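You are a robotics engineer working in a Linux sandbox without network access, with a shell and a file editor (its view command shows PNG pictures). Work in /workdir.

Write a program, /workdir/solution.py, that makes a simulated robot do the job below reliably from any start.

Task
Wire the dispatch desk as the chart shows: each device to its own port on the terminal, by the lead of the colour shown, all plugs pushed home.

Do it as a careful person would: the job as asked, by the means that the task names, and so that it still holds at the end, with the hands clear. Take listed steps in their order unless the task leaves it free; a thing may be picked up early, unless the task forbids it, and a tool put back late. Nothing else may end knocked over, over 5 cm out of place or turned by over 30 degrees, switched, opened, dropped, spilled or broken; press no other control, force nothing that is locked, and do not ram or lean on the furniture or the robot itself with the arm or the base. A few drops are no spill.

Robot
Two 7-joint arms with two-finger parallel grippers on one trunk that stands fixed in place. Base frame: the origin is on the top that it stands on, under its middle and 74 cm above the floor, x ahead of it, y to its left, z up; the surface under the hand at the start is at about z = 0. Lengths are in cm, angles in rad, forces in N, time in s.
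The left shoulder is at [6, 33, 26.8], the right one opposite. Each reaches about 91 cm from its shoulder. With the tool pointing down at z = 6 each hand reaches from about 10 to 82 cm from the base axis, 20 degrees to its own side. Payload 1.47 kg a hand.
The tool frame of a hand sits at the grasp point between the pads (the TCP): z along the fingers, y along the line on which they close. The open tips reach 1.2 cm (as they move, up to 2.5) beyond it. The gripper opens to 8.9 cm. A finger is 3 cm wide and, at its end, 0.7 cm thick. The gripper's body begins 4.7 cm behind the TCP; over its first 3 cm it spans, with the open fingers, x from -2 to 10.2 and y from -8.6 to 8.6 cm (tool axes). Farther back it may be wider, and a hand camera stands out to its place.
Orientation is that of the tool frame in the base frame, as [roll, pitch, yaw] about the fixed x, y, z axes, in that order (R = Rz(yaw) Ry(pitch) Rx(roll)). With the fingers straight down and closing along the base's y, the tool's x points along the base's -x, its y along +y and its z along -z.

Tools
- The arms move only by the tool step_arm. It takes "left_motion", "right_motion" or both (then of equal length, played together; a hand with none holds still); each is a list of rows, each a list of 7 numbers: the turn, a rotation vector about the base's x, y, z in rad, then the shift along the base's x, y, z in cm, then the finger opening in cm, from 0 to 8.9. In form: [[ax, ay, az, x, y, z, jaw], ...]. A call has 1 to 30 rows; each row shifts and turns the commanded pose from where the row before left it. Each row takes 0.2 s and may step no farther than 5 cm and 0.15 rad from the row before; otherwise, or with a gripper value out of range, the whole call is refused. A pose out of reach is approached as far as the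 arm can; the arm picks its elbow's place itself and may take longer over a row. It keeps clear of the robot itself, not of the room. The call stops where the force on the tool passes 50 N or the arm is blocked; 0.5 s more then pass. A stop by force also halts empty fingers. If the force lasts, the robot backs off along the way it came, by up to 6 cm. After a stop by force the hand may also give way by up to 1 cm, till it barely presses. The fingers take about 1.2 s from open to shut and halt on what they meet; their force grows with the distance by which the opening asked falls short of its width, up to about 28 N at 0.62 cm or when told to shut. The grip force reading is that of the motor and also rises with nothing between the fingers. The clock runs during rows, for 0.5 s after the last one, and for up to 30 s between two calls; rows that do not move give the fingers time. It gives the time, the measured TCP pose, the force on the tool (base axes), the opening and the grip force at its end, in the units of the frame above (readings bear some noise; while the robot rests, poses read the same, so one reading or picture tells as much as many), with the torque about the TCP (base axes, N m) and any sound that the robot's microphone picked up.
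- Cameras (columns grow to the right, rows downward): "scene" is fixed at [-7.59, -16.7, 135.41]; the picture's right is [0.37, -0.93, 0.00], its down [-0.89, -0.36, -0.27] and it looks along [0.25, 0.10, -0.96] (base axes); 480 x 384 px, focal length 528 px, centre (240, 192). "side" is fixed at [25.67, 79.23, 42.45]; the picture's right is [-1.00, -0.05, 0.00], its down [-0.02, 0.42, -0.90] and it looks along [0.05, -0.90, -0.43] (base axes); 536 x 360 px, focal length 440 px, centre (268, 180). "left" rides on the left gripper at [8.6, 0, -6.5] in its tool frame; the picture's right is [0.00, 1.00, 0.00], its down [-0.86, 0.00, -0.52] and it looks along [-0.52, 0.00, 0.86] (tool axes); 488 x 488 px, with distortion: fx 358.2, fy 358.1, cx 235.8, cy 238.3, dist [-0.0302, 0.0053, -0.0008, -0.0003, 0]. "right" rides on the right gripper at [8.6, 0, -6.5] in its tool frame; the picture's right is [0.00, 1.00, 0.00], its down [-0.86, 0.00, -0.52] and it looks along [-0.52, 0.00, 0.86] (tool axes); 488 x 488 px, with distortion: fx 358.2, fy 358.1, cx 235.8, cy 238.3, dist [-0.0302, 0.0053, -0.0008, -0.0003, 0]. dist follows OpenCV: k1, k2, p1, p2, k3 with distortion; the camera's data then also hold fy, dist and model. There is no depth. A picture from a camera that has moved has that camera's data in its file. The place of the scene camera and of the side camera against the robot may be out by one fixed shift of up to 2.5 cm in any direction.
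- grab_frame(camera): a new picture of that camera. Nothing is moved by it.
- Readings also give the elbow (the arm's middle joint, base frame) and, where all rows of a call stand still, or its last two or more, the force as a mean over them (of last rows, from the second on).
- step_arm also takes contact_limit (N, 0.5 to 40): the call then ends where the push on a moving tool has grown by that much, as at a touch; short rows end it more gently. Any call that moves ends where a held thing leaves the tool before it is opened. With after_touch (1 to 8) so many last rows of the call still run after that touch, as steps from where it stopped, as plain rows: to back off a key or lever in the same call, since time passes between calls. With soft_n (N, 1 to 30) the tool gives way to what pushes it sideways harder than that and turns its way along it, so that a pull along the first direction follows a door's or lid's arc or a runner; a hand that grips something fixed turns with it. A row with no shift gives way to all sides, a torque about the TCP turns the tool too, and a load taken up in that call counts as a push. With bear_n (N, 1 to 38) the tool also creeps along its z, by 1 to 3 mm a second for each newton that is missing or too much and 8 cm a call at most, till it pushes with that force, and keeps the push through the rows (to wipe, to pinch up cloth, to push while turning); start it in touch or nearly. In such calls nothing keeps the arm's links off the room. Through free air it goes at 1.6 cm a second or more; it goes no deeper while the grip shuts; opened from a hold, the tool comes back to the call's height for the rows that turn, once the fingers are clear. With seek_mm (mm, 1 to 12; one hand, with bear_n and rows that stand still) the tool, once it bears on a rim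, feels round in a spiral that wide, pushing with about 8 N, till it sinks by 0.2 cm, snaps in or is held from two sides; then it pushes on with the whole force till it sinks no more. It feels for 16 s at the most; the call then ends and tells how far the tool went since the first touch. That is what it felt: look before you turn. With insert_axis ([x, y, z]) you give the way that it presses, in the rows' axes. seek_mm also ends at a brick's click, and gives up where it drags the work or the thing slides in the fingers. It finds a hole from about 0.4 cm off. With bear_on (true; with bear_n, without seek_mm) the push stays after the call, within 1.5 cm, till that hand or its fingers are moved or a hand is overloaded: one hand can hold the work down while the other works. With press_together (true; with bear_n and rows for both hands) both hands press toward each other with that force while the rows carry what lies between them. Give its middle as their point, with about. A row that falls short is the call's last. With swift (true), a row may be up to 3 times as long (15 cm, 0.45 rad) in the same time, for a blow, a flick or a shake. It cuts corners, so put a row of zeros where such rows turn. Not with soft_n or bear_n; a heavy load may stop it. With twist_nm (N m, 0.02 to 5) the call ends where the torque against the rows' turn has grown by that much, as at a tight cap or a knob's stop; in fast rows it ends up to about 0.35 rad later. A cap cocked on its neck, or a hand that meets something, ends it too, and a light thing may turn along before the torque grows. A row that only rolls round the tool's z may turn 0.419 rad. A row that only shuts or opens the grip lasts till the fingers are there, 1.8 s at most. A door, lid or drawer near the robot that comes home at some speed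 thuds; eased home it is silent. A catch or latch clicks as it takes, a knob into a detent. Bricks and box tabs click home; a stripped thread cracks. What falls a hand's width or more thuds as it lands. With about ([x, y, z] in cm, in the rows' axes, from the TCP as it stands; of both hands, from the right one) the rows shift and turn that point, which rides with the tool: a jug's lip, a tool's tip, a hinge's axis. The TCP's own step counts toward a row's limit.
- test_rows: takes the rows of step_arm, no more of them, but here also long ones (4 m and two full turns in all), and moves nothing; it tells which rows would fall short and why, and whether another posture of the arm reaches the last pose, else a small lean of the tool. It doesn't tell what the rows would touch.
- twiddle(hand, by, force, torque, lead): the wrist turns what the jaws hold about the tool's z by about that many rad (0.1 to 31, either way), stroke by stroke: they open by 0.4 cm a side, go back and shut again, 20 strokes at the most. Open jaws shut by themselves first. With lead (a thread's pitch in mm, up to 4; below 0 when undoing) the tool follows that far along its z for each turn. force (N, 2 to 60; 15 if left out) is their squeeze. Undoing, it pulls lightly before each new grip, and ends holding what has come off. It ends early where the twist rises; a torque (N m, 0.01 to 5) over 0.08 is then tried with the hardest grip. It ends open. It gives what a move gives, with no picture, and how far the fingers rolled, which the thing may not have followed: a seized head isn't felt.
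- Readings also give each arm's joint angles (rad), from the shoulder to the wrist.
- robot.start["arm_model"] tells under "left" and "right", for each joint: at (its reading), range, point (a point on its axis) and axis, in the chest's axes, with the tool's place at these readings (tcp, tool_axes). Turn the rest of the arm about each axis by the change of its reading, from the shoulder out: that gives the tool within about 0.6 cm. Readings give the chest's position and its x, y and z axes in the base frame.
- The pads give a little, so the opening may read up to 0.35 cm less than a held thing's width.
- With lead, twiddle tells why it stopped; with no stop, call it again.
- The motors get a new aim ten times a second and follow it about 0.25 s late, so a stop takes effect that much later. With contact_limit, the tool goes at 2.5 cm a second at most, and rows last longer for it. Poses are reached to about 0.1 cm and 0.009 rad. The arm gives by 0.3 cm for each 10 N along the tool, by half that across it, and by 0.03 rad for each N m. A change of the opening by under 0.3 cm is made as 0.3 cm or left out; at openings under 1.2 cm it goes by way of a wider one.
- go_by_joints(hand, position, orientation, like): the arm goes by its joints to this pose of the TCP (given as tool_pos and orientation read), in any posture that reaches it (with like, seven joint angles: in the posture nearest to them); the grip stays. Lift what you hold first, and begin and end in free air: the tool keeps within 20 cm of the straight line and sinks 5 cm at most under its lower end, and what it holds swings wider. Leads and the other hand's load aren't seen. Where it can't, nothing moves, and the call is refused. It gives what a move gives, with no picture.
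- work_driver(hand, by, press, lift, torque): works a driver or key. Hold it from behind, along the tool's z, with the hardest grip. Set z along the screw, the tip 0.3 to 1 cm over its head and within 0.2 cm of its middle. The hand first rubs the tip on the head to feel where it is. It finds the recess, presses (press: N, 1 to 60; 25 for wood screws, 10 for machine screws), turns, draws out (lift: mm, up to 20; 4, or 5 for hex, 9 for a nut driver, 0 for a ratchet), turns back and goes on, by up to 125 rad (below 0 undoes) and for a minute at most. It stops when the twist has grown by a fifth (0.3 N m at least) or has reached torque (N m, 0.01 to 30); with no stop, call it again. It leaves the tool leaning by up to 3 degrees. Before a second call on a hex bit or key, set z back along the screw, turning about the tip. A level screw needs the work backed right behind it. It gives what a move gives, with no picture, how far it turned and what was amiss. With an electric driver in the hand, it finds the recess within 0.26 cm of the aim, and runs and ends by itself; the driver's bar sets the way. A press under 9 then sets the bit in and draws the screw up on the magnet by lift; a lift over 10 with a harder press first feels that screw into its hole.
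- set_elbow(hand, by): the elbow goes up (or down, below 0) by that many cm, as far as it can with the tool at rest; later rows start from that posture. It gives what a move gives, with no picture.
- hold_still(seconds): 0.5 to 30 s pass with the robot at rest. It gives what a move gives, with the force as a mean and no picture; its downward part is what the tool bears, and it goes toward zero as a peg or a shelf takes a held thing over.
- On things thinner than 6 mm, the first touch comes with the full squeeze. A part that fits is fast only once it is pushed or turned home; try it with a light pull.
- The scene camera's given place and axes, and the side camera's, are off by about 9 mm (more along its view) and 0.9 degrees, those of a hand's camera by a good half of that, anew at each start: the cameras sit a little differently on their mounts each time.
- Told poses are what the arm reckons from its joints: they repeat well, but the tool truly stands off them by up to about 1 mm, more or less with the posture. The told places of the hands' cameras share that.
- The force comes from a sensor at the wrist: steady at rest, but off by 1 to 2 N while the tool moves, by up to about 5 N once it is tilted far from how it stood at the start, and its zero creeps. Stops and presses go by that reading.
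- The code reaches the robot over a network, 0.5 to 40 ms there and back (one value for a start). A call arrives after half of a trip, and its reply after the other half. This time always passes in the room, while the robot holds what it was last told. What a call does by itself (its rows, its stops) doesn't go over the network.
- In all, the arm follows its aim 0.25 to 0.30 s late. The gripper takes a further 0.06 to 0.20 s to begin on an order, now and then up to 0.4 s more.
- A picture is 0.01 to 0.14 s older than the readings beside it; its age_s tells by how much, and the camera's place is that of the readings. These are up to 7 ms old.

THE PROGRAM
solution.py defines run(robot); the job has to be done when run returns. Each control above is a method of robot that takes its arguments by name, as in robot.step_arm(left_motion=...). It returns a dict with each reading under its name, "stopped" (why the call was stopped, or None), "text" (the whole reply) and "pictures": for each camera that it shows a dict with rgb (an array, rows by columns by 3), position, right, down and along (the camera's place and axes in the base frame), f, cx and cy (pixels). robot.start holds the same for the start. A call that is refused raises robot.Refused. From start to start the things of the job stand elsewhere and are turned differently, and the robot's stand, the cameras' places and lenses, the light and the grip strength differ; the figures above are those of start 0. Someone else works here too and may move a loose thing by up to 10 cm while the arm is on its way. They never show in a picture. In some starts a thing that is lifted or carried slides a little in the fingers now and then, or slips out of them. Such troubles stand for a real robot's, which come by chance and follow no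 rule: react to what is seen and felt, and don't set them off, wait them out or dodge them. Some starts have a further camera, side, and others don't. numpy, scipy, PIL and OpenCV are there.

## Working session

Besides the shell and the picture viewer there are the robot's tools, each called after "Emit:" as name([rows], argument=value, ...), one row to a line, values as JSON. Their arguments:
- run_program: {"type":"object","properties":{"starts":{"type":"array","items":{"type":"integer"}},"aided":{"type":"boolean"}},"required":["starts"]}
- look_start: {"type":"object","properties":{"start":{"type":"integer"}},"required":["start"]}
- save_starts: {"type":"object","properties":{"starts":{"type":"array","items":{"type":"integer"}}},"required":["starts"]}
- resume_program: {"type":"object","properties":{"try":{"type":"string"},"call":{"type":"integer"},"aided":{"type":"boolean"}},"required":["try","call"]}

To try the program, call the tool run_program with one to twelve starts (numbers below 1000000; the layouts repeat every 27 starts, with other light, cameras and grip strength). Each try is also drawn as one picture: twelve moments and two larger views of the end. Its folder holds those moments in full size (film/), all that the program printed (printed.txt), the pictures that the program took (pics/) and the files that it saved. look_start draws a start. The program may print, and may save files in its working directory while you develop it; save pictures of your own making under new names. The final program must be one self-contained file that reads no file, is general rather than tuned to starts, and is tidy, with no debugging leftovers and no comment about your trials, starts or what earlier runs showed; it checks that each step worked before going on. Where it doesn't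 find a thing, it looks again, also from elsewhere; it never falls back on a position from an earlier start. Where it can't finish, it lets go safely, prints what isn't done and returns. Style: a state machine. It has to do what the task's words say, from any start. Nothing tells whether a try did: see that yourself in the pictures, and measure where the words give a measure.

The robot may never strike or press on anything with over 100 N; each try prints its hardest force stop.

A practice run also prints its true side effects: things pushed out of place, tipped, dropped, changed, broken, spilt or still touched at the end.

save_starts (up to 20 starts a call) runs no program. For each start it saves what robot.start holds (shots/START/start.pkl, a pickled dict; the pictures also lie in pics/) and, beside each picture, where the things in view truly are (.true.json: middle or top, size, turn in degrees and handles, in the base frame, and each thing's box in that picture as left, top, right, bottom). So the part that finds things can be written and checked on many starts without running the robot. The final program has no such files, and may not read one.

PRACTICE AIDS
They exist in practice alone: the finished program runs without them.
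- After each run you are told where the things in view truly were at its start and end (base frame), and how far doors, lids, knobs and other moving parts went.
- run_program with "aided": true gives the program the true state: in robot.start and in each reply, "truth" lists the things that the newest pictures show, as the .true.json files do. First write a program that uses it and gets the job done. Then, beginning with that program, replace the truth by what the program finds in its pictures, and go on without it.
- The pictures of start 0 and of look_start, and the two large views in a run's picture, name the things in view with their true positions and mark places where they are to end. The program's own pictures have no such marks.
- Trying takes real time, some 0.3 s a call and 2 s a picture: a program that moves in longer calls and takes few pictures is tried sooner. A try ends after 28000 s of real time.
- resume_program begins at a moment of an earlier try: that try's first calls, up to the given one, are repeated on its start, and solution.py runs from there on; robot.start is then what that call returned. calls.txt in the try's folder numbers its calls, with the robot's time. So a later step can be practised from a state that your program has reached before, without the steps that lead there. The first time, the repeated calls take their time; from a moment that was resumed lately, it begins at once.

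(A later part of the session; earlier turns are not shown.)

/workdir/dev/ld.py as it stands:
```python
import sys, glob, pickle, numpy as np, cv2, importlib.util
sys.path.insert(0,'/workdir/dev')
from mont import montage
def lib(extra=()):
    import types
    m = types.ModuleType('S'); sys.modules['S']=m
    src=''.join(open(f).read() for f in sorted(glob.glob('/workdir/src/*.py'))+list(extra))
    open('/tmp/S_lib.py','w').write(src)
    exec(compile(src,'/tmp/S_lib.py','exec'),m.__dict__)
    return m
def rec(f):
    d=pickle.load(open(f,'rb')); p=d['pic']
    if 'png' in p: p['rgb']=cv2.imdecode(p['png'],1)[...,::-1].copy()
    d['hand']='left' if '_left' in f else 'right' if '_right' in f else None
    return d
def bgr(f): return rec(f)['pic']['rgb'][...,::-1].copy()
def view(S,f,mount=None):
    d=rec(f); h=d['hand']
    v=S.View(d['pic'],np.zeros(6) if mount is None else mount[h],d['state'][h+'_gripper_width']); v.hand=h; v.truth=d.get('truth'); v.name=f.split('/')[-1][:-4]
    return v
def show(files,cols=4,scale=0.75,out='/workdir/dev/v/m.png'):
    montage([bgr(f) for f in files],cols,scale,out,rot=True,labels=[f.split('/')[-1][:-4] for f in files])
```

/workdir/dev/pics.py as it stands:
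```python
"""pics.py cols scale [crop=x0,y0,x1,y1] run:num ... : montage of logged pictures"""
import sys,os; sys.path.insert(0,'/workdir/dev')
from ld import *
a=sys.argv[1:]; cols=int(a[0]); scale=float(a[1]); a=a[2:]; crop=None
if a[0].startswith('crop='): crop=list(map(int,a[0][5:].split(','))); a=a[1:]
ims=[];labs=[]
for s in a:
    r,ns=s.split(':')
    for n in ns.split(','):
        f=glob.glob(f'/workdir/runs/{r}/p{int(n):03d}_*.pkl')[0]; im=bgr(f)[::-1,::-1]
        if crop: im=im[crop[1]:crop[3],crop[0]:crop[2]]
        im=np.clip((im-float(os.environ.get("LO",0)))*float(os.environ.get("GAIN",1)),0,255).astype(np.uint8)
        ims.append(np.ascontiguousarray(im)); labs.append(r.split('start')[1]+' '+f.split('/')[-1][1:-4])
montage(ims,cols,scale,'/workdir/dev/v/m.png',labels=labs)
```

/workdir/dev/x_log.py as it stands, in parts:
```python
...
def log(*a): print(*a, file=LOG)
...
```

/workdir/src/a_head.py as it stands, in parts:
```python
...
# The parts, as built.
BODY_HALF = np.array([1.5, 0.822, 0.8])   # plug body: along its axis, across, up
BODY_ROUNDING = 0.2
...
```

```bash
cd /workdir && sed -i 's/BODY_HALF = np.array(\[1.5, 0.822, 0.8\]) /BODY_HALF = np.array([1.5, 0.83, 0.8])  /' src/a_head.py && grep BODY_HALF src/a_head.py; for r in 17 30; do echo == $r; cat runs/014_start$r/printed.txt | tail -2; python3 - <<E
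import re
for blk in open('/workdir/runs/014_start$r/log.txt').read().split('   MOVE ')[1:]:
    h=blk.split('\n')[0].split(); 
    pic=re.search(r'pic p(\d+)',blk); g=blk.split('== carry')[0].split('== release')[0]
    w=re.findall(r' w([\d.]+) ',g)
    print(h[0],h[1],'p'+pic.group(1),w[-1] if w else '', 'call',h[-1],end=' | ')
print()
E
done
```

```text
BODY_HALF = np.array([1.5, 0.83, 0.8])    # plug body: along its axis, across, up
== 17
Not done: no plug is home in the sockets for green at y = 5
wcR rpR gpR bIL wIR bIR gIL !aim>put_down gIL !nosnap gIR !nosnap gIL !insert>aim !nosnap wIL gcL gIL yIR rcL yIL rIR rcR rIL gcR gpL !approach>look gIL !approach>look gIR !approach>look gIL !approach>look gIR !approach>look gIL !approach>look gpR !approach>look gIR !approach>look !look>finish clock 1220 real 3613
1 wcR p017 0.36 call 37 | 2 rpR p024 1.92 call 62 | 3 gpR p031 1.92 call 88 | 4 bIL p038 1.68 call 114 | 5 wIR p046 1.72 call 144 | 6 bIR p054 1.72 call 173 | 7 gIL p062 1.6 call 202 | 8 gIL p070 1.6 call 232 | 9 gIR p080 1.6 call 267 | 10 gIL p090 1.6 call 305 | 11 wIL p101 1.68 call 345 | 12 gcL p109 0.28 call 374 | 13 gIL p116 1.72 call 400 | 14 yIR p124 1.72 call 430 | 15 rcL p132 0.28 call 460 | 16 yIL p139 1.72 call 486 | 17 rIR p147 1.72 call 514 | 18 rcR p155 0.36 call 544 | 19 rIL p162 1.68 call 570 | 20 gcR p170 0.36 call 599 | 21 gpL p177 8.88 call 625 | 22 gIL p184 8.83 call 642 | 23 gIR p191 8.88 call 659 | 24 gIL p198 8.88 call 676 | 25 gIR p205 8.83 call 693 | 26 gIL p212 8.88 call 710 | 27 gpR p219 8.88 call 727 | 28 gIR p226 2.6 call 744 | 
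== 30
Not done: no plug is home in the sockets for blue at y = 31
!plan>plan yIR rpL rpL gIL yIL rIR wpR rcR bpR !grip>release gIR bIR !approach>look rIL !nosnap rcR wIL rIL !plan>plan wpR wIR !insert>aim !aim>put_down wIR !aim>put_down wIR !aim>put_down wIL bIL !grip>release bpL bpR !grip>release bpL !grip>release bIR !look>look !plan>finish clock 1161 real 3471
2 yIR p017 1.73 call 41 | 3 rpL p025 1.69 call 74 | 4 rpL p032 1.69 call 100 | 5 gIL p039 1.73 call 126 | 6 yIL p047 1.69 call 156 | 7 rIR p055 1.73 call 185 | 8 wpR p063 2.02 call 216 | 9 rcR p070 0.36 call 241 | 10 bpR p077 0.0 call 267 | 11 gIR p084 1.69 call 290 | 12 bIR p092 8.86 call 319 | 13 rIL p099 1.58 call 336 | 14 rcR p109 0.29 call 372 | 15 wIL p116 1.69 call 397 | 16 rIL p124 1.69 call 426 | 18 wpR p132 1.91 call 459 | 19 wIR p139 1.69 call 485 | 20 wIR p148 1.73 call 517 | 21 wIR p156 1.73 call 544 | 22 wIL p164 1.73 call 571 | 23 bIL p172 2.56 call 599 | 24 bpL p179 1.69 call 620 | 25 bpR p186 0.97 call 646 | 26 bpL p193 0.0 call 669 | 27 bIR p200 1.73 call 692 | 
```

```bash
cd /workdir && python3 dev/pics.py 4 2.0 crop=150,170,350,400 014_start17:62,70,80,90,116 014_start30:99,124,17,47,55,39,84
```

```text
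(no output)
```

View /workdir/dev/v/m.png

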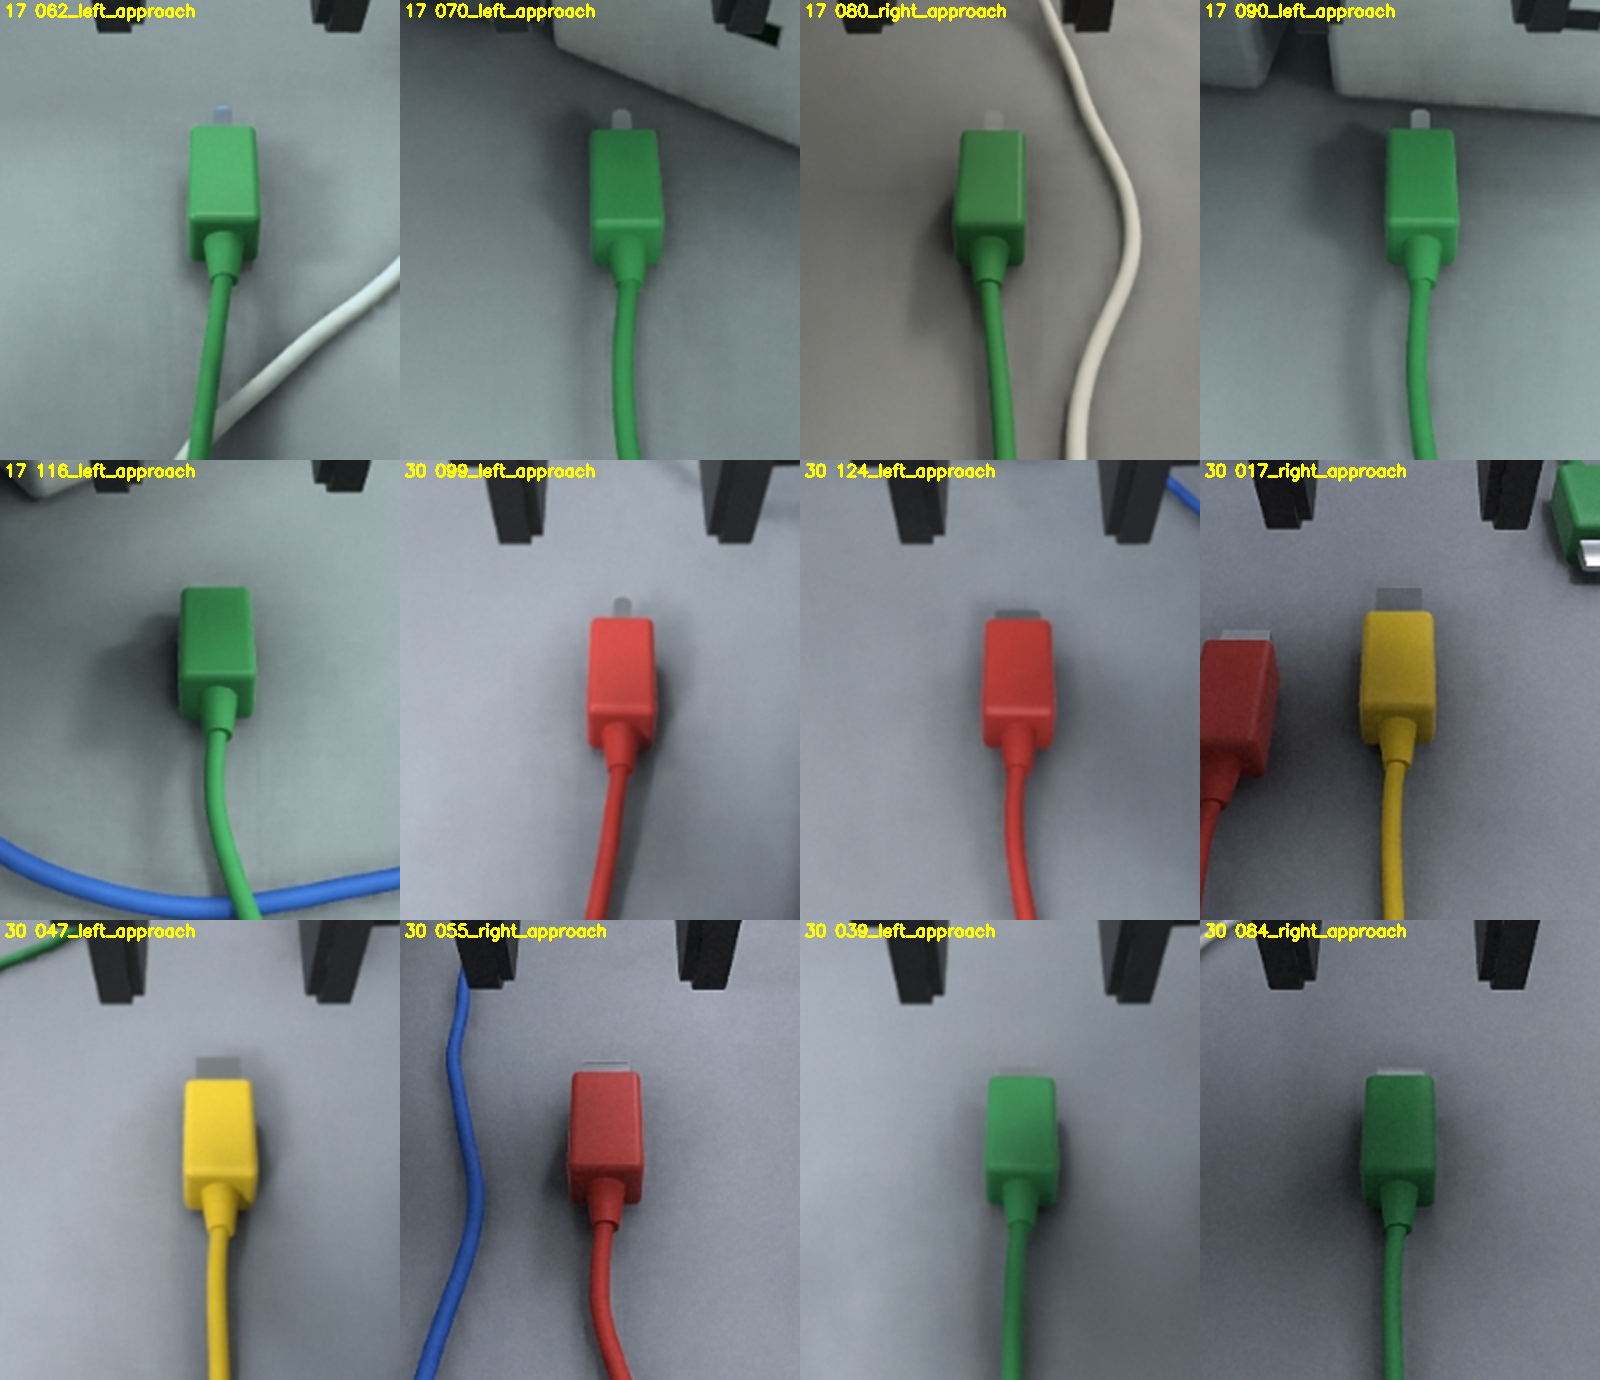

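```bash
cd /workdir && python3 dev/seq.py 014_start30 22 27 2 0.16 && cp dev/v/m.png dev/v/a.png && python3 dev/seq.py 014_start17 19 22 2 0.16 && python3 -c "
import cv2,numpy as np
a=cv2.imread('dev/v/a.png');b=cv2.imread('dev/v/m.png');cv2.imwrite('dev/v/m.png',np.vstack([a,b]))"; sed -n 198,205p runs/014_start17/calls.txt | cut -c1-150
```

```text
198 336.7 s grab_frame
199 336.7 s grab_frame
200 341.6 s go_by_joints
201 346.0 s go_by_joints
202 346.1 s test_rows
203 347.6 s step_arm
204 347.6 s grab_frame
205 351.3 s step_arm
```

View /workdir/dev/v/m.png

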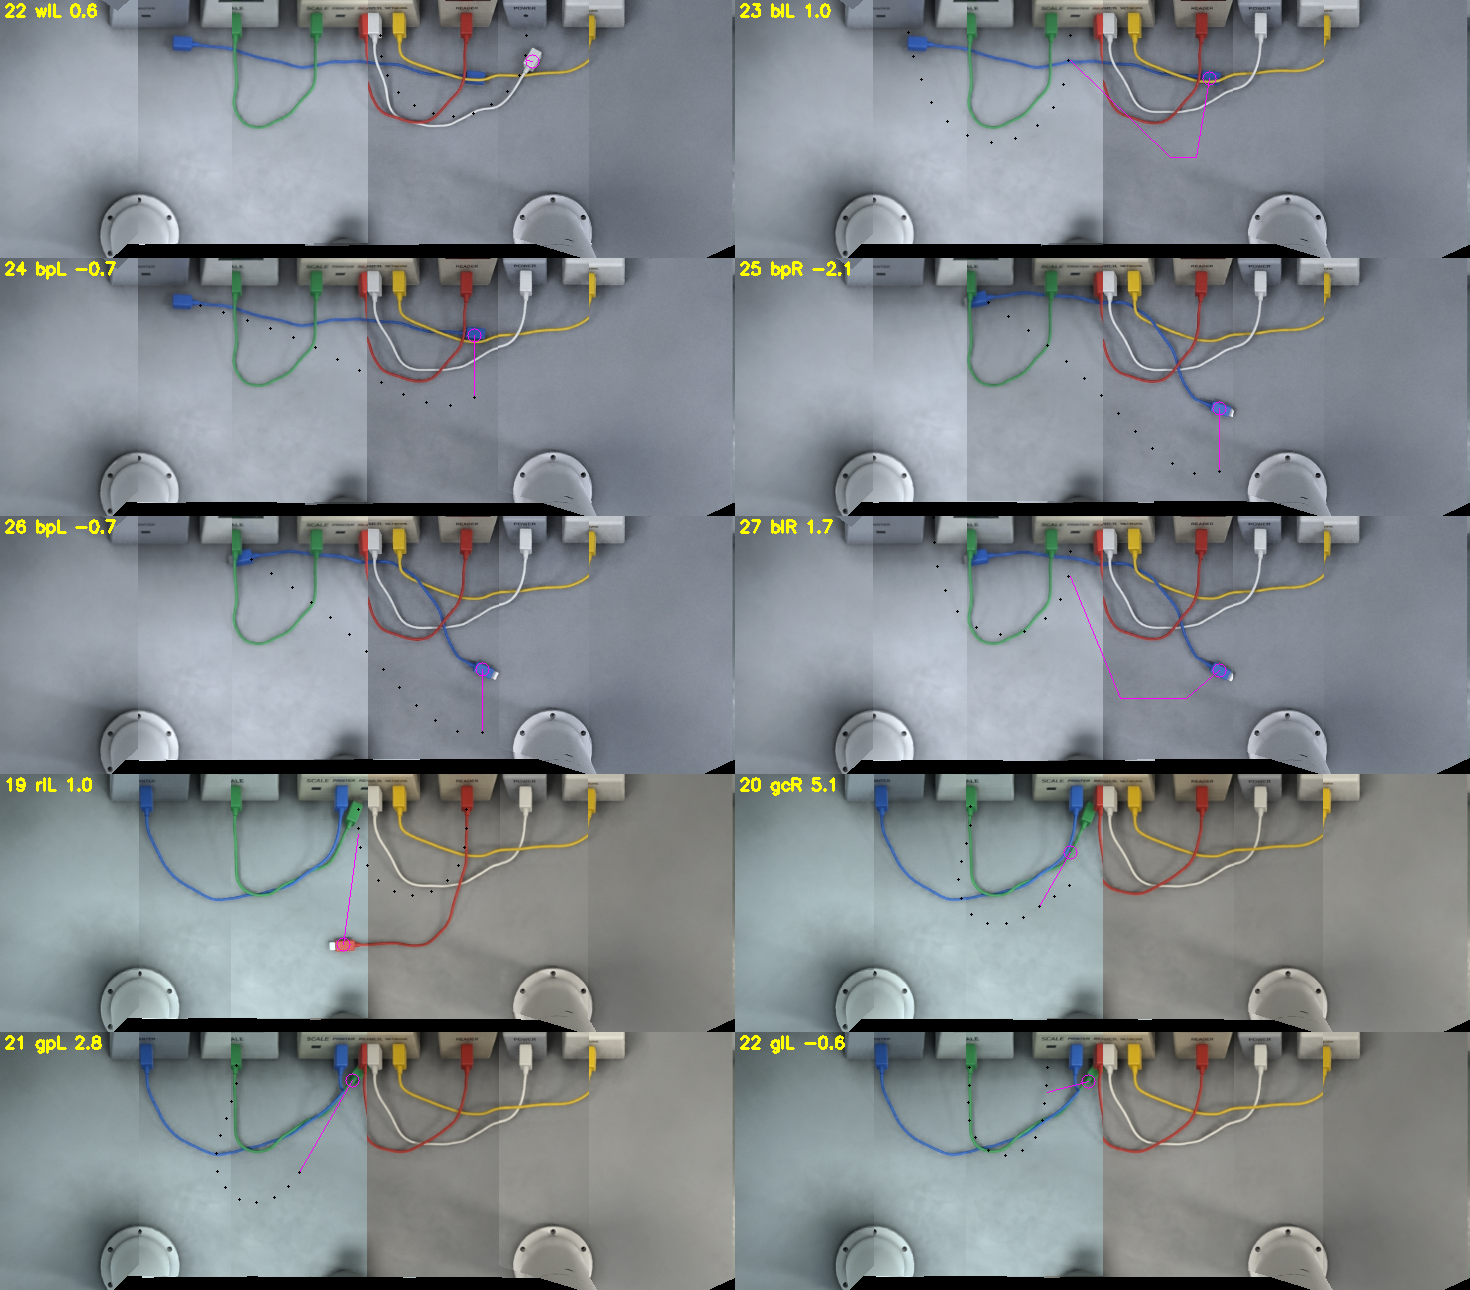

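```bash
cd /workdir && cat runs/014_*/log.txt | grep -A1 "seek_mm" | grep -v "^--" | sed 's/.*insert_axis[^}]*}//; s/[0-9.-]\+/N/g' | cut -c1-230 | sort | uniq -c | sort -rn | head -20; python3 dev/fails.py 014_start30 'insert release check' 200 | head -60
```

```text
     40  stopped in row N (left hand): it sank and bears again, or is held from two sides; the commanded pose is now the measured one (Ns)
     37  stopped in row N (right hand): it sank and bears again, or is held from two sides; the commanded pose is now the measured one (Ns)
     14         ['the left tool went since the first touch: [N, N, N]', 'heard: snap', 'stops so far: N, the hardest at N N', 'stopped in row N (left hand): it sank and bears again, or is held from two sides; the commanded pose is now the
     13   (Ns)
     13         ['the right tool went since the first touch: [N, N, N]', 'heard: snap', 'stopped in row N (right hand): it sank and bears again, or is held from two sides; the commanded pose is now the measured one']
     13         ['the left tool went since the first touch: [N, N, N]', 'heard: snap', 'stopped in row N (left hand): it sank and bears again, or is held from two sides; the commanded pose is now the measured one']
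     10         ['the right tool went since the first touch: [N, N, N]', 'heard: snap', 'stops so far: N, the hardest at N N', 'stopped in row N (right hand): it sank and bears again, or is held from two sides; the commanded pose is now t
      6         ['the left tool went since the first touch: [N, N, N]']
      5         ['the right tool went since the first touch: [N, N, N]', 'stops so far: N, the hardest at N N', 'stopped in row N (right hand): it sank and bears again, or is held from two sides; the commanded pose is now the measured one
      4         ['the right tool went since the first touch: [N, N, N]', 'stops so far: N, the hardest at N N']
      4         ['the right tool went since the first touch: [N, N, N]', 'stopped in row N (right hand): it sank and bears again, or is held from two sides; the commanded pose is now the measured one']
      4         ['the right tool went since the first touch: [N, N, N]', 'head pan, tilt: [N, N]', 'heard: snap', 'stopped in row N (right hand): it sank and bears again, or is held from two sides; the commanded pose is now the measured o
      4         ['the left tool went since the first touch: [N, N, N]', 'stops so far: N, the hardest at N N', 'stopped in row N (left hand): it sank and bears again, or is held from two sides; the commanded pose is now the measured one']
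      4         ['the left tool went since the first touch: [N, N, N]', 'stopped in row N (left hand): it sank and bears again, or is held from two sides; the commanded pose is now the measured one']
      4         ['the left tool went since the first touch: [N, N, N]', 'head pan, tilt: [N, N]', 'heard: snap', 'stopped in row N (left hand): it sank and bears again, or is held from two sides; the commanded pose is now the measured one
      3         ['the right tool went since the first touch: [N, N, N]']
      1         ['the right tool went since the first touch: [N, N, N]', 'head pan, tilt: [N, N]', 'stopped in row N (right hand): it sank and bears again, or is held from two sides; the commanded pose is now the measured one']
      1         ['the left tool went since the first touch: [N, N, N]', 'head pan, tilt: [N, N]', 'stopped in row N (left hand): it sank and bears again, or is held from two sides; the commanded pose is now the measured one']
## 014_start30 13 rIL cost 0.87 way [[28.0, -4.0, 103.0], [30.0, -3.0, 69.0], [32.0, -3.0, 34.0], [34.0, -2.0, 0.0]] style {'lean': 0.21, 'floor': 0.1, 'back': 0.6}
   l [28.48, -4.8, 9.79] h103.1 l12.0 r-0.1 F[0.0, -0.8, -0.2] w2.63
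   p099_left_approach
   fit red q0.91 [28.3  -3.42  0.55] d [ 0.27 -0.12 -0.18] [ 1.28 -2.59 -1.51]
   l [28.5, -4.53, 2.74] h101.5 l12.0 r-0.1 F[0.0, -0.7, 0.0] w2.63 CL4
   l [28.51, -4.54, 2.74] h101.5 l12.0 r-0.1 F[0.1, -0.7, 0.1] w1.58
   l [28.5, -4.54, 2.74] h101.5 l12.0 r-0.1 F[0.1, -0.6, 0.1] w1.58
   l [32.41, -2.0, 7.77] h0.1 l12.1 r0.0 F[0.1, -0.7, -0.6] w1.58 CL6
   l [32.58, -1.98, 5.66] h0.0 l7.0 r0.0 F[0.2, -0.4, -0.3] w1.58 CL6
   p100_left_aim
   fit red q0.95 [33.72 -2.03  3.42] d [ 0.17 -0.   -0.03] [-0.09 -1.22  0.38]
   l [35.21, -2.0, 5.64] h0.1 l5.6 r-0.1 F[-0.2, -0.3, -0.6] w1.58 CL6
   l [35.86, -2.72, 4.75] h-0.4 l5.4 r1.8 F[-7.5, -1.1, 2.1] w1.58 {'bear_n': 25, 'seek_mm': 5}
   ['the left tool went since the first touch: [0.01, -0.65, -0.86]']
   l [37.32, -2.76, 4.04] h-1.6 l2.8 r2.7 F[-38.9, 1.4, 2.7] w1.58 CL38.0
```

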